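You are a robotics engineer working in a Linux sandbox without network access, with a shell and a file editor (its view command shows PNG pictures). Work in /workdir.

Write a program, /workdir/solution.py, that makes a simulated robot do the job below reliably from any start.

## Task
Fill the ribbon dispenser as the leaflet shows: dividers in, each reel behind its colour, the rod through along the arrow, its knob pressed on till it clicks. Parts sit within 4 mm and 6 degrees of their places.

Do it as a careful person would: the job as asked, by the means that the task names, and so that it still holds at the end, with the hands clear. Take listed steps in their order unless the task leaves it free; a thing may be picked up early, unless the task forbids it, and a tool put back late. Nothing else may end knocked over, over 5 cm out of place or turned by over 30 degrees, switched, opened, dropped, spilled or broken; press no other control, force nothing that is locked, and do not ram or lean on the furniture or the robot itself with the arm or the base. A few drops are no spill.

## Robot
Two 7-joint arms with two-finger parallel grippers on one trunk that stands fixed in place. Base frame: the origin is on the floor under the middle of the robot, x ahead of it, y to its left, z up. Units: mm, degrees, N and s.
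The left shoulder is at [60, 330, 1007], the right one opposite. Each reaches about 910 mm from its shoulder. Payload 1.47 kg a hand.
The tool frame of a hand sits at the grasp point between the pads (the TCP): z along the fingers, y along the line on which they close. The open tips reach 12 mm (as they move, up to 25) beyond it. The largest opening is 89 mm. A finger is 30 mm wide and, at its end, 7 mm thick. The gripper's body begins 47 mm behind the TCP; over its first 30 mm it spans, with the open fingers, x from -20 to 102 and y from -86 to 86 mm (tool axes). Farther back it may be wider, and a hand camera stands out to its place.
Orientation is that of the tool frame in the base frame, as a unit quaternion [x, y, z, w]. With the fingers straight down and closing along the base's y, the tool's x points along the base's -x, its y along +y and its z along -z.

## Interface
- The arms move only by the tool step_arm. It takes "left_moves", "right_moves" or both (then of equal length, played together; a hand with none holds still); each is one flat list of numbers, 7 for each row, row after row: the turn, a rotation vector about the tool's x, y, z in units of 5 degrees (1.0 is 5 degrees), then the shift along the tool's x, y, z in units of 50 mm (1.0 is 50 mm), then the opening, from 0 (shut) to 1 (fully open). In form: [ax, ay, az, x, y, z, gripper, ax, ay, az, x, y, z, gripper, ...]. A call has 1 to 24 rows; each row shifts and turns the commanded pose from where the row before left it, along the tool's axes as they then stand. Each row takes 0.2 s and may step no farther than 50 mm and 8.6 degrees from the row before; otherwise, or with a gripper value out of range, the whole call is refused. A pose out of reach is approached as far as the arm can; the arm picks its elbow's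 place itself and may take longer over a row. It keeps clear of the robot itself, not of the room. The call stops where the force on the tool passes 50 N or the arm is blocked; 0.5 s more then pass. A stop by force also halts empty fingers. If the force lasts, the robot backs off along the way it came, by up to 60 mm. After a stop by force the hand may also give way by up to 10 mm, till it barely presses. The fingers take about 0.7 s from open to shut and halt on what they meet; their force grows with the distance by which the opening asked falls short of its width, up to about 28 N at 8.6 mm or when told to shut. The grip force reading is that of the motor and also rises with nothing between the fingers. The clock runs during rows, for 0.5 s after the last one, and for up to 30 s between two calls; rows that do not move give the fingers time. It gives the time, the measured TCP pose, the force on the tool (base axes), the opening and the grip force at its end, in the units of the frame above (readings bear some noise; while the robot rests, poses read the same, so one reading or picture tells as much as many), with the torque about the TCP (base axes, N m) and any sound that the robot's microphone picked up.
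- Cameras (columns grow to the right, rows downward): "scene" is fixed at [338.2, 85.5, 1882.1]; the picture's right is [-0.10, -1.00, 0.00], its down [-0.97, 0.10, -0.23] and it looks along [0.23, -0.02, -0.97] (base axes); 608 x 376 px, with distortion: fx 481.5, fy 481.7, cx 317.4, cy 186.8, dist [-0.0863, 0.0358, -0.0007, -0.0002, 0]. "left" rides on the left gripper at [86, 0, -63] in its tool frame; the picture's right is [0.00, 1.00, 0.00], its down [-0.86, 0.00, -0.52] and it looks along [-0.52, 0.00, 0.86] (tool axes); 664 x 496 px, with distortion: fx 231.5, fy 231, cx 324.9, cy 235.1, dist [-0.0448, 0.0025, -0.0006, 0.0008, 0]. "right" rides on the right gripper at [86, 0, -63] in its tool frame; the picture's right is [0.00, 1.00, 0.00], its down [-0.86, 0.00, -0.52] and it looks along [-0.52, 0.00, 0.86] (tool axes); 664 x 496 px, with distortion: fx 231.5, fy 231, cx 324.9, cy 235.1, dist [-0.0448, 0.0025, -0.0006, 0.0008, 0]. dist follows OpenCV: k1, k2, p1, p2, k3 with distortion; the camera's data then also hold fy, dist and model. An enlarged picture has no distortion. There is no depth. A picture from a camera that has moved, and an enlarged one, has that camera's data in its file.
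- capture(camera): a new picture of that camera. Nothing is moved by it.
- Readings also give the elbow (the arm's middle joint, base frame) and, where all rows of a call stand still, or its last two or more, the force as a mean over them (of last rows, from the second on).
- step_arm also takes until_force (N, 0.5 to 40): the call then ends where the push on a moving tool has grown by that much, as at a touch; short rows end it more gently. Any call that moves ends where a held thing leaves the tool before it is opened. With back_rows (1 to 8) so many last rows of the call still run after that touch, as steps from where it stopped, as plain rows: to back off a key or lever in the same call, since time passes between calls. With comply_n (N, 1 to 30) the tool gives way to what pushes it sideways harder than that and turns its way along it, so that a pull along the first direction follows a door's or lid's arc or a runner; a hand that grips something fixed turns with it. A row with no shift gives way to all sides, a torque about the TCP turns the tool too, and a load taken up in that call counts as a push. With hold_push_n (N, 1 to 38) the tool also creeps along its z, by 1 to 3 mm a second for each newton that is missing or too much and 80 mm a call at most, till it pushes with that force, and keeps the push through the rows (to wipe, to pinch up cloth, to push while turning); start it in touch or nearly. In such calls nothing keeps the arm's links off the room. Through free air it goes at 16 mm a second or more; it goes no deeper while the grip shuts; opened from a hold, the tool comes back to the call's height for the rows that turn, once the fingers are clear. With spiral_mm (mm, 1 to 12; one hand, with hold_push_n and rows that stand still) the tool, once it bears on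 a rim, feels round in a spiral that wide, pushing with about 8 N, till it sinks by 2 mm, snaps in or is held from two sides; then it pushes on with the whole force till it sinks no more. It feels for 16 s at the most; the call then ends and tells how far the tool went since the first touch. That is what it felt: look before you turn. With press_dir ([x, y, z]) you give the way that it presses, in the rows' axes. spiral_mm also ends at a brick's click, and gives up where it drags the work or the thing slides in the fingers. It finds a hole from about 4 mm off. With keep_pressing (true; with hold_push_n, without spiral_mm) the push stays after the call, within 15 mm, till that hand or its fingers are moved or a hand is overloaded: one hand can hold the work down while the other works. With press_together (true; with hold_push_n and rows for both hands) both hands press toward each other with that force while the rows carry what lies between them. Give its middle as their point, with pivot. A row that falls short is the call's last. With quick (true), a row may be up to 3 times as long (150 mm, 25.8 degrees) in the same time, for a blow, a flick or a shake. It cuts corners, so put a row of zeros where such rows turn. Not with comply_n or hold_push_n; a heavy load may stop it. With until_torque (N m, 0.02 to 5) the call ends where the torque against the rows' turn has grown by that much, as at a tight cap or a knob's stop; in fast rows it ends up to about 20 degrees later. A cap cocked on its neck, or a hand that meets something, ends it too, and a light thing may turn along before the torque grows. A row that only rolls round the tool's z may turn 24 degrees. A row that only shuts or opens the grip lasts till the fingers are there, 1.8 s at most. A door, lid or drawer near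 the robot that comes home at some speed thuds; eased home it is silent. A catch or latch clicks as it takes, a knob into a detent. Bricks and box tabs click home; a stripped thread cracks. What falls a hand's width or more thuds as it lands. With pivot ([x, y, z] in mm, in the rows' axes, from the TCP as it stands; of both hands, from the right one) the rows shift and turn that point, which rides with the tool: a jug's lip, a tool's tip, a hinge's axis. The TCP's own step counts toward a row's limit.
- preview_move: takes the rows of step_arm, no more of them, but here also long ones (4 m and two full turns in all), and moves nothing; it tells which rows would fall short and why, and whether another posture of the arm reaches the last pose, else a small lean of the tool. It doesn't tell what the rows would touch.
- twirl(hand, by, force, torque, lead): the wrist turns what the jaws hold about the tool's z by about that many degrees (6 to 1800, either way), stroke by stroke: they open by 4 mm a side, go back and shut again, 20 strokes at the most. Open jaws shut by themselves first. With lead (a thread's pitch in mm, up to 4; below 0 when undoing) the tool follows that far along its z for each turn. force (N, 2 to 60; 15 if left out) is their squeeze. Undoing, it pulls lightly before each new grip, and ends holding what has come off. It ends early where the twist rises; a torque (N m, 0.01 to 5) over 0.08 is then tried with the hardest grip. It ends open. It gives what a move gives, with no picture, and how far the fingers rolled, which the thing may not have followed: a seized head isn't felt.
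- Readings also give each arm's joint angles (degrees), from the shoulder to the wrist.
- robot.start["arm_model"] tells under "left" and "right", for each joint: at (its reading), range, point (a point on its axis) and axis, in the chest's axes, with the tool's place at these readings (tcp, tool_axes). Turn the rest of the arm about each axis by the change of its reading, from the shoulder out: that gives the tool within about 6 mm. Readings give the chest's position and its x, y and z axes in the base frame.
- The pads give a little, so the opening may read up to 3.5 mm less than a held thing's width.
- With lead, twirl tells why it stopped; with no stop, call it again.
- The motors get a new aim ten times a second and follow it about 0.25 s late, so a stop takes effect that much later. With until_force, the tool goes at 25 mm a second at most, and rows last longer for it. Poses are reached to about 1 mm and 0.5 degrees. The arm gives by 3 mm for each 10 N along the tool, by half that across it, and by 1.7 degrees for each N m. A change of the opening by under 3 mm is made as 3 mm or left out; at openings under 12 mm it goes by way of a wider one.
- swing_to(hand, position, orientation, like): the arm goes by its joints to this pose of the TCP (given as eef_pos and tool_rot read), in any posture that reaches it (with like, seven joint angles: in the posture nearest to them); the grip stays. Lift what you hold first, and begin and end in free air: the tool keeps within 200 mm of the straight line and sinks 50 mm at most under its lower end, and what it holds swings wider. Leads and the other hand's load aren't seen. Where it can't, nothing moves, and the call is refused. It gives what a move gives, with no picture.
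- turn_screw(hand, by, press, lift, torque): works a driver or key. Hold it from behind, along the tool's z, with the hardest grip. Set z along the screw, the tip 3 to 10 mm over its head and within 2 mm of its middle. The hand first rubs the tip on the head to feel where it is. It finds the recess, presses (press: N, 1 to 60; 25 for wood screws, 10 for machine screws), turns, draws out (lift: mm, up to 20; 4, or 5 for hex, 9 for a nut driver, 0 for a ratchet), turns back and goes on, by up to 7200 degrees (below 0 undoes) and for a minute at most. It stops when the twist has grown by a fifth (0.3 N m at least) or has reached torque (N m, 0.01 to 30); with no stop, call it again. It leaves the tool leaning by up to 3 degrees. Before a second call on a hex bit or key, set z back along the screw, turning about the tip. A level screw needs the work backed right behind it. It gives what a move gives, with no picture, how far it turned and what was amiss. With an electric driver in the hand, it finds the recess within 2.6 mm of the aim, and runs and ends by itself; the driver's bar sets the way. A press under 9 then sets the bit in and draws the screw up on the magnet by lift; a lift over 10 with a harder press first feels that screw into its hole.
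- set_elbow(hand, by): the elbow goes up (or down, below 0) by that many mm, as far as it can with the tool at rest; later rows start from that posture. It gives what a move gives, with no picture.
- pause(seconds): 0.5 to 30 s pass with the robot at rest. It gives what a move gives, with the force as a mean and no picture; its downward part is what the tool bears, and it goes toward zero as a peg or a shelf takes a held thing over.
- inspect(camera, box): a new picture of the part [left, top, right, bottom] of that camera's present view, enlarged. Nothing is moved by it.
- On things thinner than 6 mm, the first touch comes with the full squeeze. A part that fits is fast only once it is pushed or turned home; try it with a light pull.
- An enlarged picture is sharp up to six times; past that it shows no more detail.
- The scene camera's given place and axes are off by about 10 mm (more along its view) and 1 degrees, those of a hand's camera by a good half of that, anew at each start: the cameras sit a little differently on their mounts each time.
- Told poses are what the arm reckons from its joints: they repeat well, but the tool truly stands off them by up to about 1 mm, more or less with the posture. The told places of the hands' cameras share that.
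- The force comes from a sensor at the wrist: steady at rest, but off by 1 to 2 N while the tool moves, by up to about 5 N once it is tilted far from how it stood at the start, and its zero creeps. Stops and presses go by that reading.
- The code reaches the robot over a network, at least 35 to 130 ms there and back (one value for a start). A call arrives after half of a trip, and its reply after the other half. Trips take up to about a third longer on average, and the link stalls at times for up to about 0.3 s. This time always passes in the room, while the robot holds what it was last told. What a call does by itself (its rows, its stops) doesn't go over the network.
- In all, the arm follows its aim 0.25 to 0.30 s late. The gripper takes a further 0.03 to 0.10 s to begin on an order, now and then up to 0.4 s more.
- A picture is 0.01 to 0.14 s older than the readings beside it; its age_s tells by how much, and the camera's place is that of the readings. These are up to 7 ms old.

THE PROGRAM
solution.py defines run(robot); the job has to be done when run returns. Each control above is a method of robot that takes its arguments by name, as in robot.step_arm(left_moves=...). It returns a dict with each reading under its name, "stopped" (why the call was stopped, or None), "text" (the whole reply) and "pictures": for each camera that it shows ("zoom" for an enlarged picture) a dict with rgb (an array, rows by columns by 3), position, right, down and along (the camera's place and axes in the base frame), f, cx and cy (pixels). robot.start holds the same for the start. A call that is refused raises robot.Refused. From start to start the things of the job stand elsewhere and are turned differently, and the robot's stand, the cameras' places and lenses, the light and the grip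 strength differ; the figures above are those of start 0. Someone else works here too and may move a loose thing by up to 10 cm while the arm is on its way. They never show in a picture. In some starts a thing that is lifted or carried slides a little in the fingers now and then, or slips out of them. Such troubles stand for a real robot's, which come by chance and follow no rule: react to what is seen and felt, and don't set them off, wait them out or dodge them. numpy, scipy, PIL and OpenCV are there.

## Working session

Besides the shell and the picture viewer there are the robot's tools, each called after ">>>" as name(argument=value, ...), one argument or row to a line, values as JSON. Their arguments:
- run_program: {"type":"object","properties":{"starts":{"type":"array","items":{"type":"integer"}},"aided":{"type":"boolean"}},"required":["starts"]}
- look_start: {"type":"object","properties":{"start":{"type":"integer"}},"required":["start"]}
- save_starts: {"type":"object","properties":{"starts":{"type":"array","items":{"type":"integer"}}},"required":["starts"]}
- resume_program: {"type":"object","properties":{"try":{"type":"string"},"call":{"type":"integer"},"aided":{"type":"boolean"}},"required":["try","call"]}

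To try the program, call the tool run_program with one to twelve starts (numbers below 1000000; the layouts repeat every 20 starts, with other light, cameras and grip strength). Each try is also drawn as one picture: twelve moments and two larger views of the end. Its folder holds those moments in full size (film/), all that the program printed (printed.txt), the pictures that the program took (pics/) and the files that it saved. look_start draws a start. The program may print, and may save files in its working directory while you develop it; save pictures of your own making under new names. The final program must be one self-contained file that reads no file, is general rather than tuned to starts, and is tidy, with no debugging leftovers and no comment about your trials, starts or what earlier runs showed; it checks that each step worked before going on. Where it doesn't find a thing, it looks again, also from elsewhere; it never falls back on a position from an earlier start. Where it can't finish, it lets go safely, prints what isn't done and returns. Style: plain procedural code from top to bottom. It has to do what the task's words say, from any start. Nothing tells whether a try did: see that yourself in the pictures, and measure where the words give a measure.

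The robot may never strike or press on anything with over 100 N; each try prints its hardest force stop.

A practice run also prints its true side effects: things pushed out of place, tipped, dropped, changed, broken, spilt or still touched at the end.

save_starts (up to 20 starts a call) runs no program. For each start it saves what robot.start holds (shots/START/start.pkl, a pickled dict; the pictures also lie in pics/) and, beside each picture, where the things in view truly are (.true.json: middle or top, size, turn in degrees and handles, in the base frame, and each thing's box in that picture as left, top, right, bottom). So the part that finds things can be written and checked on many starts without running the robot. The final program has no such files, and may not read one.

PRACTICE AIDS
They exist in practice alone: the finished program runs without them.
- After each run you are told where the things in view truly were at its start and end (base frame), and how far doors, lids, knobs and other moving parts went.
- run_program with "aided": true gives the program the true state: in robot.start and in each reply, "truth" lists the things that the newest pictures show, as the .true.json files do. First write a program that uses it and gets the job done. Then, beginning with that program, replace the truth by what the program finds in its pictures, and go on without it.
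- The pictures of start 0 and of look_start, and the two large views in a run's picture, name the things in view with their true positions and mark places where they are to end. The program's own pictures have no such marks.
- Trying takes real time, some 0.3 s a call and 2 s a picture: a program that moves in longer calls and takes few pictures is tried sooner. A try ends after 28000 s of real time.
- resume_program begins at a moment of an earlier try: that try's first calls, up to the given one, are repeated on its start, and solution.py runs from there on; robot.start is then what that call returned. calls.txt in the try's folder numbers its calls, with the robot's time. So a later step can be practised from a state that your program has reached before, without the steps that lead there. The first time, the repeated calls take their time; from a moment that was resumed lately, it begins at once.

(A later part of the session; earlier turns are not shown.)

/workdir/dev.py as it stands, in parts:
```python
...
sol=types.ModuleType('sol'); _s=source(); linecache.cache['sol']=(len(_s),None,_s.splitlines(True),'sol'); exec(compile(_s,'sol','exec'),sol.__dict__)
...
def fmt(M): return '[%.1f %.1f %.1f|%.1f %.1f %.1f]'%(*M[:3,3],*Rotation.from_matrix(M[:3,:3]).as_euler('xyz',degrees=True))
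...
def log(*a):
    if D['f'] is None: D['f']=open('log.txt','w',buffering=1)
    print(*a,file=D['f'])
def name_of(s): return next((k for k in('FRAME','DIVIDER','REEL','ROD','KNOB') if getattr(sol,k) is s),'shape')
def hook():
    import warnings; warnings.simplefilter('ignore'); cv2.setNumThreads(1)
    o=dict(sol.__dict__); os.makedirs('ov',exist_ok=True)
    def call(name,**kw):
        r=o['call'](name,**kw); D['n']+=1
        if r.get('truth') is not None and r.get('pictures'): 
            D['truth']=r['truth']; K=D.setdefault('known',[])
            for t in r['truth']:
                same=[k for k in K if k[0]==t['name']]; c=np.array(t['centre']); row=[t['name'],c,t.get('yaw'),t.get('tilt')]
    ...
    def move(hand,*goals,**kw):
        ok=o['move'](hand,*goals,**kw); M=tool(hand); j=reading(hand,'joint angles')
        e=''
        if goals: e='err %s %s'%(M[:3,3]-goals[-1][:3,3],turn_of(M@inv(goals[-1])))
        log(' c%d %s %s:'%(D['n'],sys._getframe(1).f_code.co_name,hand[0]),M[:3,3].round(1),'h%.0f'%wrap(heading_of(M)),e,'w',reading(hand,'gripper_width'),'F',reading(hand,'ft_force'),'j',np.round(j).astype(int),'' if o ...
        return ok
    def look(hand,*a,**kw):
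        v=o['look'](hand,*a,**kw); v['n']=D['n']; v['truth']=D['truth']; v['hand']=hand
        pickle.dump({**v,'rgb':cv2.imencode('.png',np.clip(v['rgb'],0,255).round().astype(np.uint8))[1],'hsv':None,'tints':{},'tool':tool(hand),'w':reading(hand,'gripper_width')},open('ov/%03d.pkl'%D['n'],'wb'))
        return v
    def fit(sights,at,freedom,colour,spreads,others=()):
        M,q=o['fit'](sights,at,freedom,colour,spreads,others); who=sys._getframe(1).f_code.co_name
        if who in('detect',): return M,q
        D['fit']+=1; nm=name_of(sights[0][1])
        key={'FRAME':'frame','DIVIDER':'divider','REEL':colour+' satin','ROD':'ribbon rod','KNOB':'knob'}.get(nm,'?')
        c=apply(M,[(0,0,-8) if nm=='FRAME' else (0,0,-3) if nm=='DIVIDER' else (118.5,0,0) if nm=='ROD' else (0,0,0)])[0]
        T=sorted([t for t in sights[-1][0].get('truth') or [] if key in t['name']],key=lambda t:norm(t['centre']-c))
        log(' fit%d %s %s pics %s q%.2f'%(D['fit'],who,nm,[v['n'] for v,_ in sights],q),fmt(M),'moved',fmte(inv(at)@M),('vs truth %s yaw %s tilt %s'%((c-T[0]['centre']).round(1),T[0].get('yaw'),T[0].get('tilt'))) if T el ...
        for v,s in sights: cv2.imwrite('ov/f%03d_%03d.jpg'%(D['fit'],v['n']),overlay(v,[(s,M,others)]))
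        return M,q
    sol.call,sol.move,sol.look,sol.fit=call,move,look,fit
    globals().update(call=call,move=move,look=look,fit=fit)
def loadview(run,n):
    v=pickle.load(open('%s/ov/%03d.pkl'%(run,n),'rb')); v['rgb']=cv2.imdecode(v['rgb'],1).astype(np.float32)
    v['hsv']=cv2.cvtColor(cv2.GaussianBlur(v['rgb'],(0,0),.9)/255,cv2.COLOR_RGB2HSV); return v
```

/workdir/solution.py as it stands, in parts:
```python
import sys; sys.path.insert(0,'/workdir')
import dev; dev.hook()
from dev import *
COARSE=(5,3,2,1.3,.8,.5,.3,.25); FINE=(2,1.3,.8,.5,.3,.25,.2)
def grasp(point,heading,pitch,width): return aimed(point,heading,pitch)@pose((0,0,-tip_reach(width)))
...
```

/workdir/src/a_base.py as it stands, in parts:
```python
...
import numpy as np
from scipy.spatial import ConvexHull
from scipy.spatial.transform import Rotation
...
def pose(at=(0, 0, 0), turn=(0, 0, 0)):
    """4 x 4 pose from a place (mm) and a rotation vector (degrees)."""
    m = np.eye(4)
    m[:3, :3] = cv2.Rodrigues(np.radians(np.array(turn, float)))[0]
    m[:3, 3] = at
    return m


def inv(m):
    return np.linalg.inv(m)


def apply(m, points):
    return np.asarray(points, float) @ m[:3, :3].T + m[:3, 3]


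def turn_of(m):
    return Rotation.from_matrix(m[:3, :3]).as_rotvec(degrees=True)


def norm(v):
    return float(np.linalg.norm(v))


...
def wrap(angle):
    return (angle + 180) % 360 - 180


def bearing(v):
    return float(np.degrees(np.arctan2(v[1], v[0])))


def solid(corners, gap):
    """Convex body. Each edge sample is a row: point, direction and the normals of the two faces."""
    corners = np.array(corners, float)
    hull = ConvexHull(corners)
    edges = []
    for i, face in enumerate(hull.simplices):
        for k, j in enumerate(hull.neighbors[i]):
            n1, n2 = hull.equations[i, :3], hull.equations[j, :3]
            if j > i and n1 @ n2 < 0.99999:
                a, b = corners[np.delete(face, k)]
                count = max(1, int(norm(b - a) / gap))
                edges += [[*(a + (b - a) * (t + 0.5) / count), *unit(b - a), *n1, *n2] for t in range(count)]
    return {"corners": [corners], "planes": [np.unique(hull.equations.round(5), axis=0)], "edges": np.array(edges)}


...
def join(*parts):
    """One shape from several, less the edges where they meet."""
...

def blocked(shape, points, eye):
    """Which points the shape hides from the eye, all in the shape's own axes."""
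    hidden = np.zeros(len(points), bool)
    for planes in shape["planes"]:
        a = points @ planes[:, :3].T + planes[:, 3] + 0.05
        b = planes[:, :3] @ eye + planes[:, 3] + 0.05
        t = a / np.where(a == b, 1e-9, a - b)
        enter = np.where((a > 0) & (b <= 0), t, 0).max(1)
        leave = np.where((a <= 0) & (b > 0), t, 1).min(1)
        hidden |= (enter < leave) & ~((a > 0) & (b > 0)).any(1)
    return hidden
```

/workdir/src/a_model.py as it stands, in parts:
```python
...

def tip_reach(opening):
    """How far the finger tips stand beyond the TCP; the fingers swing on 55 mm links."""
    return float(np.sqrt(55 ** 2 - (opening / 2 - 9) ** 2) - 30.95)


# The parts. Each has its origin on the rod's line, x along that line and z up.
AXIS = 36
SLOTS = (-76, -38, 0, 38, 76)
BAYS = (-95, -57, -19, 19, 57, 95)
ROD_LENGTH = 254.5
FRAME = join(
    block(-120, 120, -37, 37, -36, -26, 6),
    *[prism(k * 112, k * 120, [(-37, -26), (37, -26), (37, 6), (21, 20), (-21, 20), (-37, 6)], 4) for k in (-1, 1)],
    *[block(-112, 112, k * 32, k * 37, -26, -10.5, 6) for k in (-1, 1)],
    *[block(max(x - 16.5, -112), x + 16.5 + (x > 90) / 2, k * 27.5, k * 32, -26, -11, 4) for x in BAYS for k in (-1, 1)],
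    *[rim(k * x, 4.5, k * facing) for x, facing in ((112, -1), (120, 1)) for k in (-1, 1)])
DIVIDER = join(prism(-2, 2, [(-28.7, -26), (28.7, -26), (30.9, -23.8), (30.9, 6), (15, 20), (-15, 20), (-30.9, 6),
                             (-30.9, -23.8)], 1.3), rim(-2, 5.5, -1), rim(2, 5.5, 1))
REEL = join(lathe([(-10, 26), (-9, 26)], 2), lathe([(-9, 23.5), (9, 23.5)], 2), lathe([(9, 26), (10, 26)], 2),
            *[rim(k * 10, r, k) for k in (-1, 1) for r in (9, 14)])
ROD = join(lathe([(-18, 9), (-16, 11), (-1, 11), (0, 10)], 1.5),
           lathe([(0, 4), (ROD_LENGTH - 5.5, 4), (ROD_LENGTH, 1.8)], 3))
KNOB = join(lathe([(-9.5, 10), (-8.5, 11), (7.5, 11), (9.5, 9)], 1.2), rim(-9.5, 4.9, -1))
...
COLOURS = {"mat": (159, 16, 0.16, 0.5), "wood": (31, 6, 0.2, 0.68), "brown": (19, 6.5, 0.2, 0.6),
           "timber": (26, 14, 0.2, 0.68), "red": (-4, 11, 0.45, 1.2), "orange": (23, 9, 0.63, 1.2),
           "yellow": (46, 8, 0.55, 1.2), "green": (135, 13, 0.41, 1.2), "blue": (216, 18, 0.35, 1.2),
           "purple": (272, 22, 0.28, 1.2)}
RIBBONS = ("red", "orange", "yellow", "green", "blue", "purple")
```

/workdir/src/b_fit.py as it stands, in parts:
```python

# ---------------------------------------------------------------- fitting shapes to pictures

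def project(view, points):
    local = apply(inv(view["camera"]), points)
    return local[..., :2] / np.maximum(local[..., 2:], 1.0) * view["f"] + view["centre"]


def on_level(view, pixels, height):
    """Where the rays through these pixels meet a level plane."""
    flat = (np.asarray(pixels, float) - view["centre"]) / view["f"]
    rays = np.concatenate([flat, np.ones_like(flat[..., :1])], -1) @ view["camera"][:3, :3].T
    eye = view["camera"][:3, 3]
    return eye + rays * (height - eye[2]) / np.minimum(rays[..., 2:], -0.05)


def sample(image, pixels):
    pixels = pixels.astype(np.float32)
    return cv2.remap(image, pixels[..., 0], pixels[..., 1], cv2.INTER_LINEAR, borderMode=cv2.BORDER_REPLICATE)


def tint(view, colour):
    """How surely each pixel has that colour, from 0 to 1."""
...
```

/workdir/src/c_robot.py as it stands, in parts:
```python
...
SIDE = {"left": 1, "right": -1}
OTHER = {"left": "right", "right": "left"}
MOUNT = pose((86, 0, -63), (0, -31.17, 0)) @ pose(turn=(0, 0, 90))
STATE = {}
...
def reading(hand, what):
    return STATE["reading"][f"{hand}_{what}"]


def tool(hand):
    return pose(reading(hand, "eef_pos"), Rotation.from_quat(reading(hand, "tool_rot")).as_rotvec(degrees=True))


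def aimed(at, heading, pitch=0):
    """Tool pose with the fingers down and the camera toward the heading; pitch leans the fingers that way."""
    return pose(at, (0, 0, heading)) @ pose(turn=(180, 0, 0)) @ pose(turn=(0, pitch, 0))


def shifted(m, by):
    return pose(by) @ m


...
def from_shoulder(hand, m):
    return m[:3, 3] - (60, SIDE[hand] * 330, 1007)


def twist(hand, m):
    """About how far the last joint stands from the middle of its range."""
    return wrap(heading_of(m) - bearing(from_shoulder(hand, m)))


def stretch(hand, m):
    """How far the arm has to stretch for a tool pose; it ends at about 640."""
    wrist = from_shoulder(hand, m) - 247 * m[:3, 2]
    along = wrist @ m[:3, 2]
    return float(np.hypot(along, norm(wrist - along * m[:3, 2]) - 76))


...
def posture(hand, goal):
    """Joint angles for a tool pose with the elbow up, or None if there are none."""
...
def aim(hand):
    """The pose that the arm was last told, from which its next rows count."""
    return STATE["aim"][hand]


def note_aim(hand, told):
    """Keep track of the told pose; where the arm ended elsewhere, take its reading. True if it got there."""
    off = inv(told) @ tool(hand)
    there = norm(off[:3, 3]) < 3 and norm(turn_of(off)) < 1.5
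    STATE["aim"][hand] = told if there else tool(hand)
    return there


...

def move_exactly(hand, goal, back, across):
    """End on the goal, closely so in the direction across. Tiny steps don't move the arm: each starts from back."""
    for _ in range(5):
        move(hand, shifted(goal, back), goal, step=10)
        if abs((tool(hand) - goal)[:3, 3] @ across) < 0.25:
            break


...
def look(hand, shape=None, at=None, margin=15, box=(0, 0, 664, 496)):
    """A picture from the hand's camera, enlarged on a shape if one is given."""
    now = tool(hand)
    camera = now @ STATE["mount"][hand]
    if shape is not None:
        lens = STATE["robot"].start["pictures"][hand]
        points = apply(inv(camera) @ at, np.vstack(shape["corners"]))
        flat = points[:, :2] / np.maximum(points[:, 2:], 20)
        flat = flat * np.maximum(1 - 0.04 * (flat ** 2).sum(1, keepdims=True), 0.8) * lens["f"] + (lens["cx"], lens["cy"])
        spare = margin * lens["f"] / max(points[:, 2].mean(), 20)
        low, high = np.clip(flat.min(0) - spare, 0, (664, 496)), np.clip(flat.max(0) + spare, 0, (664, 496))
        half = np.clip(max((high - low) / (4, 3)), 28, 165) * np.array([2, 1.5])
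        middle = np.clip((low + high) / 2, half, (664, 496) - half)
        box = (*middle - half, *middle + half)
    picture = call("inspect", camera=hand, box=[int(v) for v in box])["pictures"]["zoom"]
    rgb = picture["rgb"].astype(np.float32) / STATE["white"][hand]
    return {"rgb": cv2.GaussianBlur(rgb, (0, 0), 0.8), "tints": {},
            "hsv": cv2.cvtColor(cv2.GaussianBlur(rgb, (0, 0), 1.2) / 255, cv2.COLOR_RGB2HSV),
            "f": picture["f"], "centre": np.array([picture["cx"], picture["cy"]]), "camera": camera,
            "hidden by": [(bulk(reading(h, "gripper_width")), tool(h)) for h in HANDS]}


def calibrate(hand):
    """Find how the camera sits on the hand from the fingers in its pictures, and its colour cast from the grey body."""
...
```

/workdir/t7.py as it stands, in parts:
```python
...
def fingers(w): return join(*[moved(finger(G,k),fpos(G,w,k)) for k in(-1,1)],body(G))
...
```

View /workdir/my/a.png

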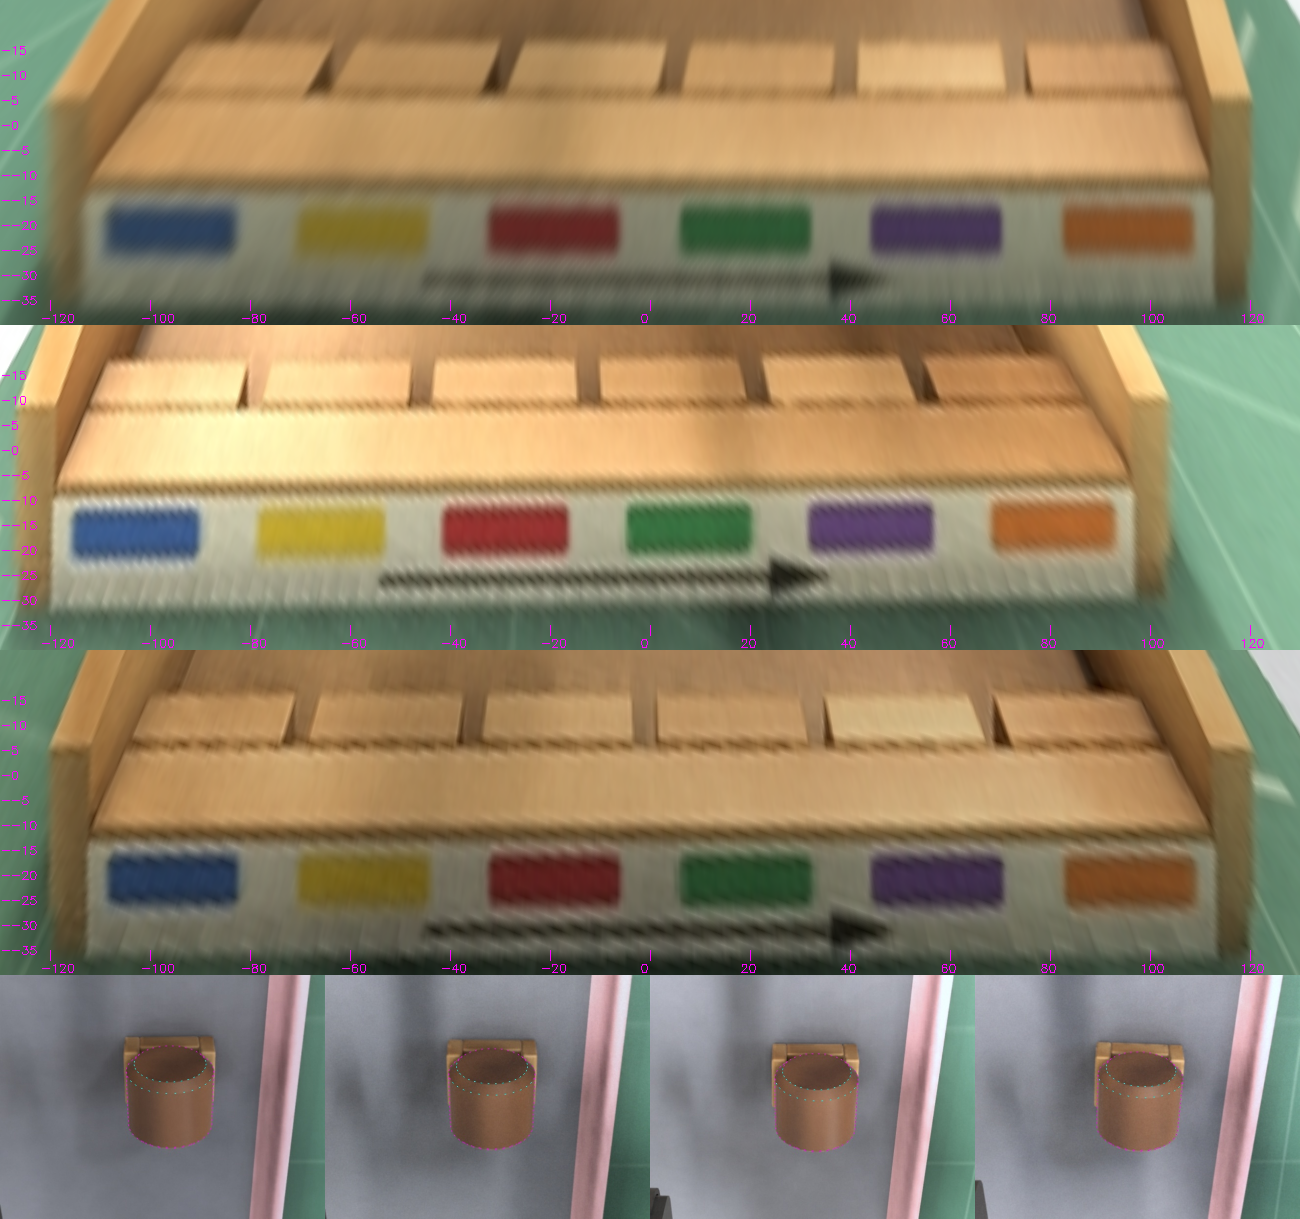

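```bash
cd /workdir && cp -r src src_planA && python3 - <<'EOF'
import re
p='src/a_base.py'; s=open(p).read()
s=s.replace('''def solid(corners, gap):''','''def lean_of(axis):
    """The angle between a direction and straight up."""
    return float(np.degrees(np.arccos(np.clip(axis[2], -1, 1))))


def solid(corners, gap):''')
s=s.replace('''def blocked(shape, points, eye):''','''def lowest(shape, at):
    return float(apply(at, np.vstack(shape["corners"]))[:, 2].min())


def blocked(shape, points, eye):''')
s=s.replace('''def tip_reach(opening):''','''def outposts(opening):
    """Points on the outside of a hand, from the finger tips to the wrist."""
    y, z = opening / 2, tip_reach(opening)
    points = [(x, y + t, z - back) for x in (-13, 0, 13) for t in (2, 7) for back in (0, 20)]
    points += [(x, y + 14 + (72 - y) * t, z - 10 - (z + 37) * t) for x in (-10, 10) for t in (0, 0.25, 0.5, 0.75, 1)]
    points += [(-20, 86, -77), (-20, 30, -47), (-38, 45, -90), (60, 25, -47), (102, 25, -47), (102, 25, -80)]
    points += [(x, 45, -250) for x in (-45, 45)]
    return np.vstack([points, np.multiply(points, (1, -1, 1))])


def tip_reach(opening):''')
open(p,'w').write(s)

p='src/a_model.py'; s=open(p).read()
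s=s.replace("AXIS = 36\n","AXIS = 36\nHALF = 120\n")
s=s.replace('RIBBONS = ("red", "orange", "yellow", "green", "blue", "purple")','RIBBONS = ("red", "orange", "yellow", "green", "blue", "purple")\nABOUT = pose(turn=(0, 0, 180))')
open(p,'w').write(s)

p='src/b_fit.py'; s=open(p).read()
s=s.replace('''# ---------------------------------------------------------------- fitting shapes to pictures
''','''# ---------------------------------------------------------------- fitting shapes to pictures

COARSE = (5, 3, 2, 1.3, 0.8, 0.5, 0.3, 0.25)
FINE = (0.8, 0.5, 0.3, 0.25, 0.2)

''')
s=s.rstrip('\n')+'''


def best_fit(sights, guesses, freedom, colour, others=()):
    """The best fit from several guesses; a later guess has to be clearly better."""
    fits = [fit(sights, guess, freedom, colour, COARSE, others) for guess in guesses]
    return next(f for f in fits if f[1] >= max(share for _, share in fits) - 0.04)


def silhouette(view, shape, at, corner, size):
    mask = np.zeros(size[::-1], np.uint8)
    for corners in shape["corners"]:
        outline = cv2.convexHull(np.int32(16 * (project(view, apply(at, corners)) - corner)))
        cv2.fillConvexPoly(mask, outline, 1, shift=4)
    return mask


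def likeness(view, image, shape, at, reach):
    """Slide the shape level, by up to reach pixels, to where its silhouette best covers the image's bright part."""
    pixels = project(view, apply(at, np.vstack(shape["corners"])))
    corner = pixels.min(0).astype(int) - 4
    size = np.minimum(pixels.max(0).astype(int) + 6 - corner, 500)
    inner = silhouette(view, shape, at, corner, size)
    ring = cv2.dilate(inner, np.ones((7, 7), np.uint8)) - inner
    window = cv2.warpAffine(image, np.float32(np.c_[np.eye(2), reach - corner]), tuple(size + 2 * reach))
    pattern = np.float32(inner / max(inner.sum(), 1) - ring / max(ring.sum(), 1))
    _, score, _, place = cv2.minMaxLoc(cv2.matchTemplate(window, pattern, cv2.TM_CCORR))
    origin = project(view, at[:3, 3]) + place - reach
    return score, pose(on_level(view, origin, at[2, 3]) - at[:3, 3]) @ at
'''
open(p,'w').write(s)

p='src/c_robot.py'; s=open(p).read()
a=s.index('def move_exactly'); b=s.index('def look(')
s=s[:a]+'''def go(hand, *goals, **options):
    """A move that has to get there."""
    if not move(hand, *goals, **options):
        raise RuntimeError(f"the {hand} hand was stopped, or lost what it held")


def jaws(hand, opening):
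    move(hand, opening=opening, rest=3)
    return reading(hand, "gripper_width")


def reaches(hand, goal):
    return stretch(hand, goal) < 630 and posture(hand, goal) is not None


def travel(hand, goal, opening=None):
    """With an empty hand: go up to where nothing stands, across by the joints, and down to the goal."""
    start, end = (shifted(m, (0, 0, max(0, STATE["table"] + 180 - m[2, 3]))) for m in (aim(hand), goal))
    angles = posture(hand, end)
    if angles is None or posture(hand, goal) is None:
        raise RuntimeError(f"the {hand} arm does not reach {goal[:3, 3].round()}")
    if norm(goal - aim(hand)) < 0.01 and opening is None:
        return
    if start[2, 3] > aim(hand)[2, 3] + 3:
        move(hand, start, rest=0)
    if norm((end - start)[:3, 3]) > 60 or abs(angles - reading(hand, "joint angles")).max() > 25:
        call("swing_to", hand=hand, position=end[:3, 3].tolist(), like=angles.tolist(),
             orientation=Rotation.from_matrix(end[:3, :3]).as_quat().tolist())
        if not note_aim(hand, end):
            raise RuntimeError(f"the {hand} arm was stopped on its way")
    go(hand, end, goal, opening=opening, step=35)


def park(hand):
    travel(hand, aimed((430, STATE["middle"] / 2 + SIDE[hand] * 460, 1000), 0, 10))


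def viewpoint(target, heading, slope, distance, upward=5):
    """The tool pose from which the camera sees the target along that heading, sloping so far from straight down."""
    m, sight = aimed((0, 0, 0), heading, slope + upward), aimed((0, 0, 0), heading, slope)[:3, 2]
    return shifted(m, target - distance * sight - apply(m, MOUNT[:3, 3]))


'''+s[b:]
s=s.replace('''def shifted(m, by):''','''def grasp(tips, heading, pitch, width):
    """The tool pose that has the finger tips at that place once they are shut on that width."""
    return aimed(tips, heading, pitch) @ pose((0, 0, -tip_reach(width)))


def shifted(m, by):''')
s=s.replace('''return {"rgb": cv2.GaussianBlur(rgb, (0, 0), 0.8), "tints": {},''','''return {"rgb": cv2.GaussianBlur(rgb, (0, 0), 0.8), "tints": {}, "size": np.array(rgb.shape[1::-1]),''')
open(p,'w').write(s)
EOF
cat > src/d_find.py <<'EOF'


# ---------------------------------------------------------------- finding things

# For each kind of part: who puts it in, with which grip on what width, and the ways in which it may lie about.
KINDS = {
    "divider": {"shape": DIVIDER, "colour": "brown", "hand": "left", "grip": grasp((0, 0, -6), 90, 15, 4), "width": 4,
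                "across": 61.8, "tilts": (0, 90, 25, 45, 65), "spins": (0, 90, 180, 270), "step": 15},
    "reel": {"shape": REEL, "hand": "right", "grip": grasp((0, 0, -8.5), 180, 0, 52), "width": 52,
             "across": 52, "tilts": (0, 90, 22, 45, 68), "spins": (0,), "step": 15},
    "rod": {"shape": ROD, "colour": "timber", "hand": "left", "grip": grasp((-7, 0, -8), 180, 0, 22), "width": 22,
            "across": 22, "tilts": (0,), "spins": (0,), "step": 3},
    "knob": {"shape": KNOB, "colour": "brown", "hand": "right", "grip": grasp((8, 0, -6.5), 180, 15, 22), "width": 22,
             "across": 22, "tilts": (0, 90, 45), "spins": (0,), "step": 15},
    "frame": {"shape": FRAME, "colour": "frame", "width": 74, "tilts": (0,), "spins": (0,), "step": 4}}
CELL = 4
GRID = np.stack(np.meshgrid(np.arange(100, 1000, CELL), np.arange(-900, 900, CELL), indexing="ij"), -1)


def new_part(name, kind, x, near, **more):
    """A part with its seat along the frame, and the place across the table where the search for it begins."""
    return {**KINDS[kind], "name": name, "kind": kind, "seat": pose((x, 0, 0)), "near": near, **more}


def cells(points):
    index = np.round((points[..., :2] - GRID[0, 0]) / CELL).astype(int)
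    return tuple(np.moveaxis(np.clip(index, 0, np.array(GRID.shape[:2]) - 1), -1, 0))


def assembly(but=None):
    """The shapes and poses of the frame and of what sits in it, and of what the hands hold."""
    things = [(part, STATE["frame"] @ part["seat"]) for part in STATE["seated"].values()]
    things += [(part, tool(hand) @ held) for hand, (part, held) in STATE["held"].items()]
    return [(part["shape"], at) for part, at in things if part["name"] != but]


def overlook(hand, y, box=(90, 0, 574, 363)):
    """Look down on the table. Note where the mat lies bare, and where it or a tray's floor leaves room for fingers."""
    park(OTHER[hand])
    travel(hand, aimed((STATE["front"] + 120, y, STATE["table"] + 280), 0, 15), 89)
    view = look(hand, box=box)
    points = np.dstack([GRID, np.full(GRID.shape[:2], STATE["table"])])
    pixels = project(view, points)
    seen = ((pixels > 20) & (pixels < view["size"] - 20)).all(2)
    for shape, at in view["hidden by"]:
        seen[seen] = ~blocked(shape, apply(inv(at), points[seen]), apply(inv(at), view["camera"][:3, 3]))
    mat = cv2.medianBlur(sample(tint(view, "mat"), pixels), 3) > 0.5
    STATE["mat"][seen] = mat[seen]
    STATE["floor"][seen] = (mat | (sample(view["hsv"], pixels)[..., 1] < 0.18))[seen]
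    return view


def survey():
    """Find the table's front edge, its end at the wall, and the foot of the leaflet."""
    bare = np.zeros_like(STATE["mat"])
    for hand in HANDS:
        overlook(hand, SIDE[hand] * 230, (0, 0, 664, 496))
        bare |= STATE["mat"]
    STATE["mat"] = cv2.morphologyEx(np.uint8(bare), cv2.MORPH_OPEN, np.ones((3, 3), np.uint8)) > 0
    x, y = GRID[STATE["mat"]].T
    if len(x) < 2000:
        raise RuntimeError("the mat is not to be seen")
    ends = [x[y == line].max() for line in np.unique(y[abs(y) < 150])]
    STATE.update(front=np.percentile(x, 0.5) - 15, wall=np.percentile(y, 99.5), back=np.percentile(ends, 30))


def guesses(view, part):
    """For each patch of the part's colour on the table, the poses whose silhouettes suit it best."""
    image = tint(view, part["colour"]).copy()
    for shape, at in assembly(part["name"]) if part["kind"] != "frame" else ():
        if shape is not FRAME:
            image[silhouette(view, shape, at, 0, view["size"]) > 0] = 0
    sign = {"frame": tint(view, "timber"), "rod": image * tint(view, "brown")}.get(part["kind"], image)
    blur = {"frame": 30, "rod": 5, "knob": 5}.get(part["kind"], 10)
    heat = cv2.GaussianBlur(sign, (0, 0), blur)
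    peaks = np.argwhere((heat == cv2.dilate(heat, np.ones((2 * blur + 1,) * 2, np.uint8))) & (heat > 0.12))
    turns = [pose(turn=(0, 0, yaw)) @ pose(turn=(0, tilt, 0)) @ pose(turn=(spin, 0, 0))
             for tilt in part["tilts"] for spin in part["spins"] for yaw in range(0, 360, part["step"])]
    turns = [shifted(m, (0, 0, STATE["table"] + 5 - lowest(part["shape"], m))) for m in turns]
    found = []
    for x, y, _ in on_level(view, peaks[:, ::-1], STATE["table"] + 25):
        if STATE["front"] < x < STATE["back"] + 20 and y < STATE["wall"]:
            tried = [likeness(view, image, part["shape"], shifted(m, (x, y, 0)), 8 + blur) for m in turns]
            tried.sort(key=lambda t: -t[0] - 0.08 * rests(t[1]))
            if tried[0][0] > 0.35:
                found.append((tried[0][0] - abs(y - part["near"]) / 800, [at for _, at in tried]))
    return [poses for _, poses in sorted(found, key=lambda f: -f[0])]


def rests(at):
    """Whether a part stands upright or lies flat, rather than leans."""
    return max(at[2, 2], abs(at[2, 0])) > 0.995


def recognise(views, part, poses):
    """Fit the best few unlike poses to the views. Gives the best pose and how well it fits."""
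    chosen, fits = [], []
    for at in poses:
        if len(chosen) < 6 and all(abs(at[:3, 0] @ m[:3, 0]) < 0.95 or abs(at[:3, 2] @ m[:3, 2]) < 0.9 for m in chosen):
            chosen.append(at)
    for guess in chosen:
        turning = 1.5 + 8 * abs(guess[2, :3]) if rests(guess) else (10, 10, 10)
        at, share = fit([(view, part["shape"]) for view in views], guess, (12, 12, 12, *turning), part["colour"],
                        (8,) + COARSE, assembly("frame" if part["kind"] == "frame" else part["name"]))
        if -6 < lowest(part["shape"], at) - STATE["table"] < 70:
            fits.append((at, share + 0.1 * rests(at)))
    return max(fits, key=lambda f: f[1], default=(poses[0], 0))


def find(part):
    """Search the table for a part, beginning where it should be. A part that doesn't stand is seen from two sides."""
    places = np.clip(part["near"] + np.array([0, 170, -170, 340, -340, 510, -510, 700, -700]), -600, STATE["wall"] - 130)
    for y in dict.fromkeys(places):
        hand = "left" if y > 0 else "right"
        for poses in guesses(overlook(hand, y), part)[:4]:
            views = [look(hand, part["shape"], poses[0], 25)]
            at, share = recognise(views, part, poses)
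            if share > 0.5 and (share < 0.8 or at[2, 2] < 0.99):
                go(hand, shifted(aim(hand), (-40, np.clip(at[1, 3] - y, -90, 90) + SIDE[hand] * 60, -90)))
                at, share = recognise(views + [look(hand, part["shape"], at, 25)], part, [at] + poses)
            if share > 0.62:
                part["near"] = at[1, 3]
                return at
    raise RuntimeError(f"the {part['name']} is not to be found")


def fit_frame(views, spreads=COARSE):
    freedom = (4, 4, 1, 0.15, 0.15, 3) if spreads is COARSE else (1, 1, 1, 0.15, 0.15, 0.5)
    return fit([(view, FRAME) for view in views], STATE["frame"], freedom, "frame", spreads, assembly("frame"))


def locate_frame(hand):
    """Fit the frame where it was last seen; it has to be there still."""
    view = look(hand, FRAME, STATE["frame"])
    tries = [STATE["frame"] @ pose((x, 0, 0)) for x in (0, -7, 7, -15, 15)]
    at, share = best_fit([(view, FRAME)], tries, (4, 4, 1, 0.15, 0.15, 3), "frame", assembly("frame"))
    if share < 0.5:
        raise RuntimeError("the frame is not where it was")
    STATE["frame"] = at
    return view


def witness(hand, shape, at):
    """A close picture by the free hand, its camera placed by the frame so that it agrees with the other arm's."""
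    frame = STATE["frame"]
    views = [locate_frame(hand), look(hand, shape, at, 22)]
    offset = frame @ inv(fit_frame(views, FINE)[0])
    if norm(apply(offset, frame[:3, 3]) - frame[:3, 3]) > 5:
        raise RuntimeError("the two cameras see the frame at different places")
    STATE["frame"] = frame
    return [{**view, "camera": offset @ view["camera"]} for view in views]


def read_label():
    """Read the frame's -y side. Gives the colours along its x and which way the arrow points, or None."""
    frame = STATE["frame"]
    hand = "left" if frame[1, 3] - 200 * frame[1, 1] > 0 else "right"
    park(OTHER[hand])
    for slope in (45, 35):
        travel(hand, viewpoint(apply(frame, (0, -37, -20)), bearing(frame[:3, 1]), slope, 230, 15), 89)
        view = locate_frame(hand)
        spots = np.array([(x, -37, z) for x in (-8, -4, 0, 4, 8) for z in (-22.5, -20.5)])
        pixels = project(view, apply(STATE["frame"], spots + np.outer(BAYS, (1, 0, 0))[:, None]))
        hue, saturation, _ = np.median(sample(view["hsv"], pixels), axis=1).T
        misses = abs(wrap(hue[:, None] - [COLOURS[colour][0] for colour in RIBBONS]))
        order = linear_sum_assignment(misses ** 2)[1]
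        if misses[range(6), order].max() > 20 or saturation.min() < 0.25:
            continue
        spots = np.array([(x, -37, z) for z in np.arange(-35, -27, 0.5) for x in (37, 38, 39, 40, 41)])
        ends = sample(view["hsv"], project(view, apply(STATE["frame"], [spots * (k, 1, 1) for k in (1, -1)])))[..., 2]
        ink = 1 - ends.mean(1) / np.percentile(ends, 90, axis=1)
        if abs(ink[0] - ink[1]) > 0.06:
            return [RIBBONS[i] for i in order], np.sign(ink[0] - ink[1])
    return None


def face_hole(part, at):
    """Look at both ends of the lying knob and turn its pose so that the hole is at the darker middle."""
    shade = []
    for end in (at, at @ ABOUT):
        heading = bearing(end[:3, 0])
        hand = min(HANDS, key=lambda h: stretch(h, viewpoint(at[:3, 3], heading, 40, 220)))
        park(OTHER[hand])
        travel(hand, viewpoint(at[:3, 3], heading, 40, 220), 89)
        view = look(hand, KNOB, end, 15)
        end, _ = fit([(view, KNOB)], end, (4, 4, 3, 0, 2, 6), "brown", COARSE, assembly(part["name"]))
        rings = [[(-9.5, r * np.cos(a), r * np.sin(a)) for a in np.linspace(0, np.pi, 9)] for r in (2.5, 7.2)]
        middle, ring = np.median(sample(view["hsv"], project(view, apply(end, rings)))[..., 2], axis=1)
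        shade.append(middle / ring)
    return at if shade[0] < shade[1] else at @ ABOUT
EOF
sed -i 's/^from scipy.spatial import ConvexHull/from scipy.optimize import linear_sum_assignment\nfrom scipy.spatial import ConvexHull/' src/a_base.py
cat > src/e_hand.py <<'EOF'


# ---------------------------------------------------------------- taking, carrying and putting down

def snags(m, opening, room):
    """How many points of the hand would be in the table, the leaflet or the wall, or low where there is no room."""
    points = apply(m, outposts(opening))
    x, y, z = points.T
    solid_hit = (z < STATE["table"] - 1) | (y > STATE["wall"]) | (x > STATE["back"] + 10 + (z - STATE["table"]) / 4)
    return 100 * solid_hit.sum() + ((z < STATE["table"] + 65) & (x > STATE["front"] + 20) & ~room[cells(points)]).sum()


def alike(part, at, either_way):
    """The poses in which a part looks the same as at this one."""
    if part["kind"] == "divider":
        return [at, at @ ABOUT]
    level = at @ pose(turn=(-np.degrees(np.arctan2(at[2, 1], at[2, 2])), 0, 0))
    ends = (level, level @ ABOUT) if either_way else (level,)
    return [end @ pose(turn=(spin, 0, 0)) for end in ends for spin in range(0, 360, 20)]


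def cost_of(hand, part, at, grip, width):
    """How awkward a grip is: what the hand may meet, how far it leans, and whether it has failed before."""
    m = at @ grip
    room = STATE["floor"] | (np.linalg.norm(GRID - at[:2, 3], axis=2) < part["across"] / 2 + 4)
    failed = sum(norm((m - old)[:3, 3]) < 15 and norm(turn_of(inv(old) @ m)) < 15 for old in STATE["failed"])
    if stretch(hand, m) > 630 or abs(m[2, 1]) > 0.6:
        return 1000
    return snags(m, width + 12, room) + lean_of(-m[:3, 2]) / 3 + 12 * failed


def working_grip(part, at):
    """The part's pose and the grip with which it can go straight into the frame, or None."""
    hand, grip, seat = part["hand"], part["grip"], STATE["frame"] @ part["seat"]
    choices = []
    for m in alike(part, at, part["kind"] == "reel"):
        x, y, _ = apply(inv(STATE["frame"]), m[:3, 3])
        between = part["kind"] == "reel" and abs(x) < HALF and abs(y) < 8 and abs(m[2, 0]) < 0.1
        aside = STATE["frame"][:3, 0] * (min(BAYS, key=lambda bay: abs(bay - x)) - x) * between
        here = inv(m) @ shifted(m @ grip, aside)
        if m[2, 2] > 0.8:
            choices.append((cost_of(hand, part, m, here, part["width"]) + norm(turn_of(inv(seat) @ m)) / 10, m, here))
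    choices.sort(key=lambda c: c[0])
    return next(((m, here) for cost, m, here in choices if cost < 80 and reaches(hand, m @ here)), None)


def edge_grip(part, at, pitch, rest):
    """A grip across the part that keeps the fingers off the ground, both where it lies and in the way it is to rest."""
    depth = {"divider": 0, "reel": 11, "knob": 8}[part["kind"]]
    grip = grasp((0, 0, -8 * (part["kind"] == "divider")), 0, pitch, part["across"]) @ pose((0, 0, depth))
    for m in (at, rest):
        tips = apply(m @ grip, [(x, 0, tip_reach(part["across"])) for x in (-14, 14)])
        grip = inv(m) @ shifted(m @ grip, (0, 0, max(0, lowest(part["shape"], m) + 0.3 - tips[:, 2].min())))
    return grip


def free_spot(hand, part, held, rest, start):
    """A pose on the bare mat, turned like rest, to which this hand can bring the part; its own hand has to reach it."""
    space = cv2.distanceTransform(np.uint8(STATE["mat"]), cv2.DIST_L2, 3)[::5, ::5] * CELL
    spots, space = GRID[::5, ::5][space > part["across"] / 2 + 14], space[space > part["across"] / 2 + 14]
    rest = shifted(rest, (0, 0, STATE["table"] - lowest(part["shape"], rest)))
    turns = sorted((pose(turn=(0, 0, yaw)) @ rest for yaw in range(0, 360, 30)),
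                   key=lambda m: abs(twist(hand, shifted(m @ inv(held), start[:3, 3]))))
    for x, y in spots[np.argsort(np.linalg.norm(spots - start[:2, 3], axis=1) - 4 * np.minimum(space, 90))]:
        if not 330 < norm(from_shoulder(hand, pose((x, y, 1007)))) < 690:
            continue
        for at in (shifted(m, (x, y, 0)) for m in turns):
            m, later = at @ inv(held), at @ part["grip"]
            if at[2, 2] > 0.9 and (stretch(part["hand"], later) > 615 or snags(later, part["width"] + 20, STATE["mat"])):
                continue
            if not snags(m, part["across"] + 14, STATE["mat"]) and reaches(hand, m) and reaches(hand, shifted(m, (0, 0, 80))):
                return at
    return None


def set_up(part, at):
    """Stand a part on the mat where its own hand can take it. From a tight place it is first laid on the mat."""
    choices = []
    for m in alike(part, at, True):
        for pitch in (0, 20, -20, 40, -35, 55, -70, 70, -90, 90):
            stands = -40 < pitch < 60
            rest = pose(turn=(0, 0 if stands else -90 * np.sign(pitch), 0))
            if lean_of(-(m @ aimed((0, 0, 0), 0, pitch))[:3, 2]) < 60:
                grip = edge_grip(part, m, pitch, rest)
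                for hand in HANDS:
                    cost = cost_of(hand, part, m, grip, part["across"])
                    cost += 3 * (cost - lean_of(-(m @ grip)[:3, 2]) / 3) * (lean_of(-(m @ grip)[:3, 2]) > 25)
                    choices.append((cost + 25 * (not stands) + 3 * (hand != part["hand"]), hand, m, grip, rest))
    for cost, hand, m, grip, rest in sorted(choices, key=lambda c: c[0])[:25]:
        if cost < 100 and reaches(hand, m @ grip) and reaches(hand, shifted(m @ grip, (0, 0, 80))):
            spot = free_spot(hand, part, inv(grip), rest, m)
            if spot is not None:
                park(OTHER[hand])
                take(hand, part, m, grip, part["across"])
                return put_down(hand, spot)
    raise RuntimeError(f"the {part['name']} lies where no hand can take it")


def take(hand, part, at, grip, width):
    """Look at the part from close by, go down beside it by feel, shut the fingers and check what they hold."""
    opening = min(width + (24 if width < 10 else 16 if width < 60 else 10), 89)
    travel(hand, shifted(at @ grip, (0, 0, 65)), min(opening + 20, 89))
    view = look(hand, part["shape"], at, 20)
    turning = 1 + 3 * abs(at[2, :3]) if rests(at) else (4, 4, 4)
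    at, share = fit([(view, part["shape"])], at, (4, 4, 3, *turning), part["colour"], COARSE, assembly(part["name"]))
    if share < 0.45:
        raise RuntimeError(f"the {part['name']} is not where it was")
    goal = at @ grip
    STATE["failed"].append(goal)
    go(hand, shifted(goal, (0, 0, 40)), opening=opening, rest=1)
    move(hand, goal, step=8, until_force=4)
    if tool(hand)[2, 3] - goal[2, 3] > 3.5:
        raise RuntimeError(f"the fingers met something beside the {part['name']}")
    if abs(jaws(hand, 0) - width) > 3:
        raise RuntimeError(f"the fingers did not shut on the {part['name']}")
    held = inv(tool(hand)) @ at
    held[:3, :3], held[1, 3] = inv(grip)[:3, :3], inv(grip)[1, 3]
    STATE["held"][hand] = (part, held)
    STATE["failed"].pop()


def fetch(part):
    """End with the part in its own hand, in the grip that it needs."""
    for _ in range(4):
        at = find(part)
        if part["kind"] == "knob" and abs(at[2, 0]) < 0.6:
            at = face_hole(part, at)
        choice = working_grip(part, at)
        if choice:
            park(OTHER[part["hand"]])
            return take(part["hand"], part, *choice, part["width"])
        if part["kind"] == "rod":
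            break
        set_up(part, at)
    raise RuntimeError(f"the {part['name']} does not lie so that it can be put in")


def steer(hand, *poses, **options):
    """Move the held part through these poses. True if it got there."""
    part, held = STATE["held"][hand]
    width = reading(hand, "gripper_width")
    there = move(hand, *(at @ inv(held) for at in poses), **options)
    part["near"] = (tool(hand) @ held)[1, 3]
    if reading(hand, "gripper_width") < width - 2.5:
        del STATE["held"][hand]
        raise RuntimeError(f"the {part['name']} slipped out")
    return there


def carry(hand, at):
    """Bring the held part to above this pose: slowly, just clear of the things on the table, last along its edge."""
    part, held = STATE["held"][hand]
    start, end = (shifted(m, (0, 0, max(0, STATE["table"] + 70 - lowest(part["shape"], m)))) for m in (aim(hand) @ held, at))
    if not steer(hand, start, shifted(start, (end[0, 3] - start[0, 3], 0, 0)), end, step=16):
        raise RuntimeError(f"the {part['name']} did not get to its place")


def regard(hand, views=()):
    """Measure how the part sits in the fingers now: it may have slid or turned between the pads."""
    part, held = STATE["held"][hand]
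    now, closing = tool(hand), abs(held[1, :3])
    if part["kind"] != "divider" or not views:
        views = [*views, look(hand, part["shape"], now @ held, 12)]
    down = now[:3, :3].T @ (0, 0, -1)
    changes = [(0, turn) for turn in (0, -2.5, 2.5, -5, 5, -7.5, 7.5, -10, 10)] if part["kind"] == "rod" else \
        [(slide, turn) for slide in (0, 5) for turn in (0, -10, 10)]
    tries = [now @ pose(down * slide + (0, 0, 12), (0, turn, 0)) @ pose((0, 0, -12)) @ held for slide, turn in changes]
    at, share = best_fit([(view, part["shape"]) for view in views], tries, (*3.2 - 3 * closing, *0.25 + 4 * closing),
                         part["colour"], assembly(part["name"]))
    if share < 0.35:
        raise RuntimeError(f"the {part['name']} does not sit in the fingers as it should")
    STATE["held"][hand] = (part, inv(now) @ at)
    return at


def release(hand, spare=12):
    STATE["held"].pop(hand, None)
    jaws(hand, min(reading(hand, "gripper_width") + spare, 89))
    move(hand, shifted(aim(hand), (0, 0, 70)), step=15, rest=0)


def put_down(hand, spot):
    """Lower the held part on to the spot by feel, and let go."""
    carry(hand, spot)
    if STATE["held"][hand][0]["kind"] != "divider" or reading(hand, "gripper_width") > 10:
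        regard(hand)
    steer(hand, shifted(spot, (0, 0, 20)), step=10, until_force=4, rest=0) and \
        steer(hand, shifted(spot, (0, 0, -3)), step=3, until_force=2.5)
    release(hand)


def let_go():
    """After a trouble: put down whatever is held, free the fingers and take the hands away."""
    for hand in sorted(HANDS, key=lambda h: h in STATE["held"]):
        if hand in STATE["held"]:
            part, held = STATE["held"][hand]
            at = aim(hand) @ held
            rest = pose(turn=(0, 0 if abs(at[2, 0]) < 0.7 else -90 * np.sign(at[2, 0]), 0))
            spot = None if part["kind"] in ("rod", "frame") else free_spot(hand, part, held, rest, at)
            try:
                if spot is not None:
                    put_down(hand, spot)
            except RuntimeError as trouble:
                print(trouble)
        if hand in STATE["held"]:
            move(hand, shifted(aim(hand), (0, 0, STATE["table"] - aim(hand)[2, 3])), step=5, until_force=3)
        if aim(hand)[2, 3] < STATE["table"] + 170:
            release(hand)
        park(hand)
EOF
cat > src/f_steps.py <<'EOF'


# ---------------------------------------------------------------- the steps of the job

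def find_frame():
    """Search for the frame; its x stays at the end that it was nearer to."""
    part = new_part("frame", "frame", 0, STATE["frame"][1, 3])
    at = find(part)
    at = at if at[:3, 0] @ STATE["frame"][:3, 0] > 0 else at @ ABOUT
    STATE["frame"], STATE["seated"]["frame"] = pose(at[:3, 3], (0, 0, bearing(at[:3, 0]))), part


def workplace(rod):
    """Where the frame is filled: between the trays, arrow to the right, its line passing beside the rod's forks."""
    x = rod[0, 3] + (50 if rod[0, 3] < 510 else -50)
    local = apply(inv(STATE["frame"]), np.dstack([GRID, np.full(GRID.shape[:2], STATE["table"])]))
    room = STATE["mat"] | (abs(local[..., :2]) < (HALF + 22, 55)).all(2)
    middle = np.argmin(abs(GRID[0, :, 1] - STATE["frame"][1, 3]))
    band = room[abs(GRID[:, 0, 0] - STATE["front"] - 190) < 110].mean(0) > 0.75
    walls = GRID[0, ~band, 1]
    left, right = walls[walls > GRID[0, middle, 1]].min(), walls[walls < GRID[0, middle, 1]].max()
    return pose((x, (left + right) / 2, STATE["table"] + AXIS), (0, 0, -90))


def move_frame(goal):
    """Grip the frame across, lift it just over the trays' rims, bring it to the goal and turn it there."""
    frame, part = STATE["frame"], STATE["seated"]["frame"]
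    choices = [(hand, grasp((x, 0, -24), heading, 0, 74)) for x in (0, -25, 25, -50, 50, -75, 75)
               for hand in HANDS for heading in (0, 180)]
    for hand, grip in sorted(choices, key=lambda c: abs(c[1][0, 3]) + stretch(c[0], frame @ c[1]) / 20):
        turn = twist(hand, goal @ grip) - twist(hand, frame @ grip)
        if abs(turn) < 215 and abs(twist(hand, frame @ grip)) < 170 and all(reaches(hand, m @ grip) for m in (frame, goal)):
            break
    else:
        raise RuntimeError("no hand reaches the frame")
    park(OTHER[hand])
    travel(hand, shifted(frame @ grip, (0, 0, 130)), 89)
    locate_frame(hand)
    frame = STATE["frame"]
    go(hand, shifted(frame @ grip, (0, 0, 50)), rest=1)
    if not move(hand, frame @ grip, step=10, until_force=5) or abs(jaws(hand, 0) - 74) > 3:
        raise RuntimeError("the fingers did not shut on the frame")
    STATE["held"][hand] = (part, inv(grip))
    lifted = shifted(frame, (0, 0, 18))
    steer(hand, lifted, shifted(lifted, (*(goal - frame)[:2, 3], 0)), shifted(goal, (0, 0, 18)), step=16)
    steer(hand, shifted(aim(hand) @ inv(grip), (0, 0, -19)), step=4, until_force=4)
    STATE["frame"] = pose((*(tool(hand) @ inv(grip))[:2, 3], goal[2, 3]), (0, 0, bearing((tool(hand) @ inv(grip))[:3, 0])))
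    release(hand, 15)


def prepare():
    """Read the label and bring the frame to where it is filled. Gives the colours along the arrow."""
    survey()
    rod = find(new_part("rod", "rod", 0, 250))
    find_frame()
    if STATE["frame"][0, 1] < 0:
        STATE["frame"] = STATE["frame"] @ ABOUT
    STATE["workplace"] = workplace(rod)
    STATE["middle"] = STATE["workplace"][1, 3]
    label = read_label()
    if label is None:
        STATE["frame"] = STATE["frame"] @ ABOUT
        move_frame(STATE["workplace"])
        label = read_label()
    if label is None:
        raise RuntimeError("the label can't be read")
    colours, arrow = label
    STATE["table"] = STATE["frame"][2, 3] - AXIS
    if arrow < 0:
        STATE["frame"] = STATE["frame"] @ ABOUT
    return colours[::int(arrow)]


def overview(hand):
    """See the whole frame from this hand's side; search for it if it is gone, and bring it back to its place."""
    for _ in range(5):
        off = inv(STATE["workplace"]) @ STATE["frame"]
        if norm(off[:2, 3]) > 30 or abs(off[1, 3]) > 12 or abs(bearing(off[:3, 0])) > 4:
            move_frame(STATE["workplace"])
        park(OTHER[hand])
        travel(hand, viewpoint(STATE["frame"][:3, 3], -90 * SIDE[hand], 25, 270, 18))
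        before = STATE["frame"]
        try:
            view = locate_frame(hand)
            if norm((STATE["frame"] - before)[:3, 3]) < 8:
                return view
        except RuntimeError:
            find_frame()
    raise RuntimeError("the frame does not stay in its place")


def is_seated(part):
    """Whether the part sits in its place, by a look at the frame."""
    STATE["seated"].pop(part["name"], None)
    hand = part["hand"]
    views = [overview(hand)]
    seat = STATE["frame"] @ part["seat"]
    if part["kind"] != "rod":
        views = [look(hand, part["shape"], seat, 15)]
    freedom = (3, 1, 1, 1, 3, 1) if part["kind"] == "divider" else (3, 2, 1, 0, 3, 4) if part["kind"] == "reel" else (3, 0.5, 0.5, 0, 0.2, 0.2)
    at, share = fit([(view, part["shape"]) for view in views], seat, freedom, part["colour"], COARSE[1:], assembly())
    off = inv(seat) @ at
    if share > 0.4 and norm(off[:3, 3]) < 3.2 and off[0, 0] > np.cos(np.radians(5.5)):
        STATE["seated"][part["name"]] = part
    return part["name"] in STATE["seated"]


def insert_divider(part):
    """The left hand lowers it into its slot while the right one watches how it sits in the fingers."""
    fetch(part)
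    carry("left", STATE["frame"] @ part["seat"])
    travel("right", viewpoint(apply(STATE["frame"] @ part["seat"], (0, 0, 20)), 90, 50, 230), 89)
    for shifts in ((0, 0.7, -0.7), (0, 1.2, -1.2)):
        steer("left", STATE["frame"] @ part["seat"] @ pose((0, 0, 28)), step=10, until_force=3)
        views = [locate_frame("left"), look("left", DIVIDER, STATE["frame"] @ part["seat"], 25)]
        STATE["frame"] = fit_frame(views, FINE)[0]
        regard("left", witness("right", DIVIDER, tool("left") @ STATE["held"]["left"][1])[1:])
        seat = STATE["frame"] @ part["seat"]
        for x in shifts:
            steer("left", seat @ pose((x, 0, 20)), step=5, rest=1)
            steer("left", seat @ pose((x, 0, -1)), step=3, until_force=3)
            if (inv(seat) @ tool("left") @ STATE["held"]["left"][1])[2, 3] < 7:
                return release("left", 16)
    raise RuntimeError(f"the {part['name']} does not go into its slot")


def insert_reel(part):
    """The right hand sets it between the dividers, where the fingers have only a little room."""
    fetch(part)
    carry("right", STATE["frame"] @ part["seat"])
    before = STATE["frame"]
    at, share = fit_frame([look("right", FRAME, before)])
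    if share < 0.45 or abs((inv(before) @ at)[1, 3]) > 3:
        raise RuntimeError("the frame is not where it was")
    seat = before @ part["seat"]
    for height in (42, 24):
        go("right", seat @ pose((0, 0, height + 8)) @ part["grip"], step=8, until_force=4)
    regard("right")
    slid = part["grip"] @ STATE["held"]["right"][1]
    foot = apply(slid, (0, 0, -26))[0]
    if abs(foot) > 2.8 or slid[0, 0] < np.cos(np.radians(8)):
        raise RuntimeError(f"the {part['name']} has slid in the fingers")
    steer("right", seat @ pose((-np.clip(foot, -1.2, 1.2), 0, -1 - slid[2, 3])) @ slid, step=4, until_force=3)
    if (inv(seat) @ tool("right") @ STATE["held"]["right"][1])[2, 3] > 7:
        raise RuntimeError(f"the {part['name']} does not go down between the dividers")
    release("right", 11)


def rod_line(depth):
    """The rod's pose with its tip so far into the frame."""
    return STATE["frame"] @ pose((depth - HALF - ROD_LENGTH, 0, 0))


def start_rod(part):
    """The left hand threads the rod most of the way; the right one watches its tip, then that the frame stays put."""
    fetch(part)
    carry("left", rod_line(-25))
    for _ in range(4):
        for height in (35, 0):
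            if not steer("left", shifted(rod_line(-25), (0, 0, height)), step=8, until_force=3):
                raise RuntimeError("the rod met something before the frame")
            views, tip = [], apply(rod_line(-25), (ROD_LENGTH, 0, height))
            for heading, slope in ((65, 15), (45, 45)):
                travel("right", viewpoint(tip, heading, slope, 240), 89)
                views += witness("right", REEL, pose(tip))
            regard("left", views)
        travel("right", viewpoint(STATE["frame"][:3, 3], 90, 35, 290, 18))
        locate_frame("right")
        steer("left", rod_line(-5), step=8)
        for depth in (12, 50, 90, 130, 170, 205):
            before = STATE["frame"]
            there = steer("left", rod_line(depth), step=8, until_force=5)
            STATE["frame"] = watch_frame(before)
            if not there or norm((STATE["frame"] - before)[:3, 3]) > 7:
                break
        if (inv(rod_line(0)) @ tool("left") @ STATE["held"]["left"][1])[0, 3] > 150:
            STATE["threaded"] = True
            return release("left", 16)
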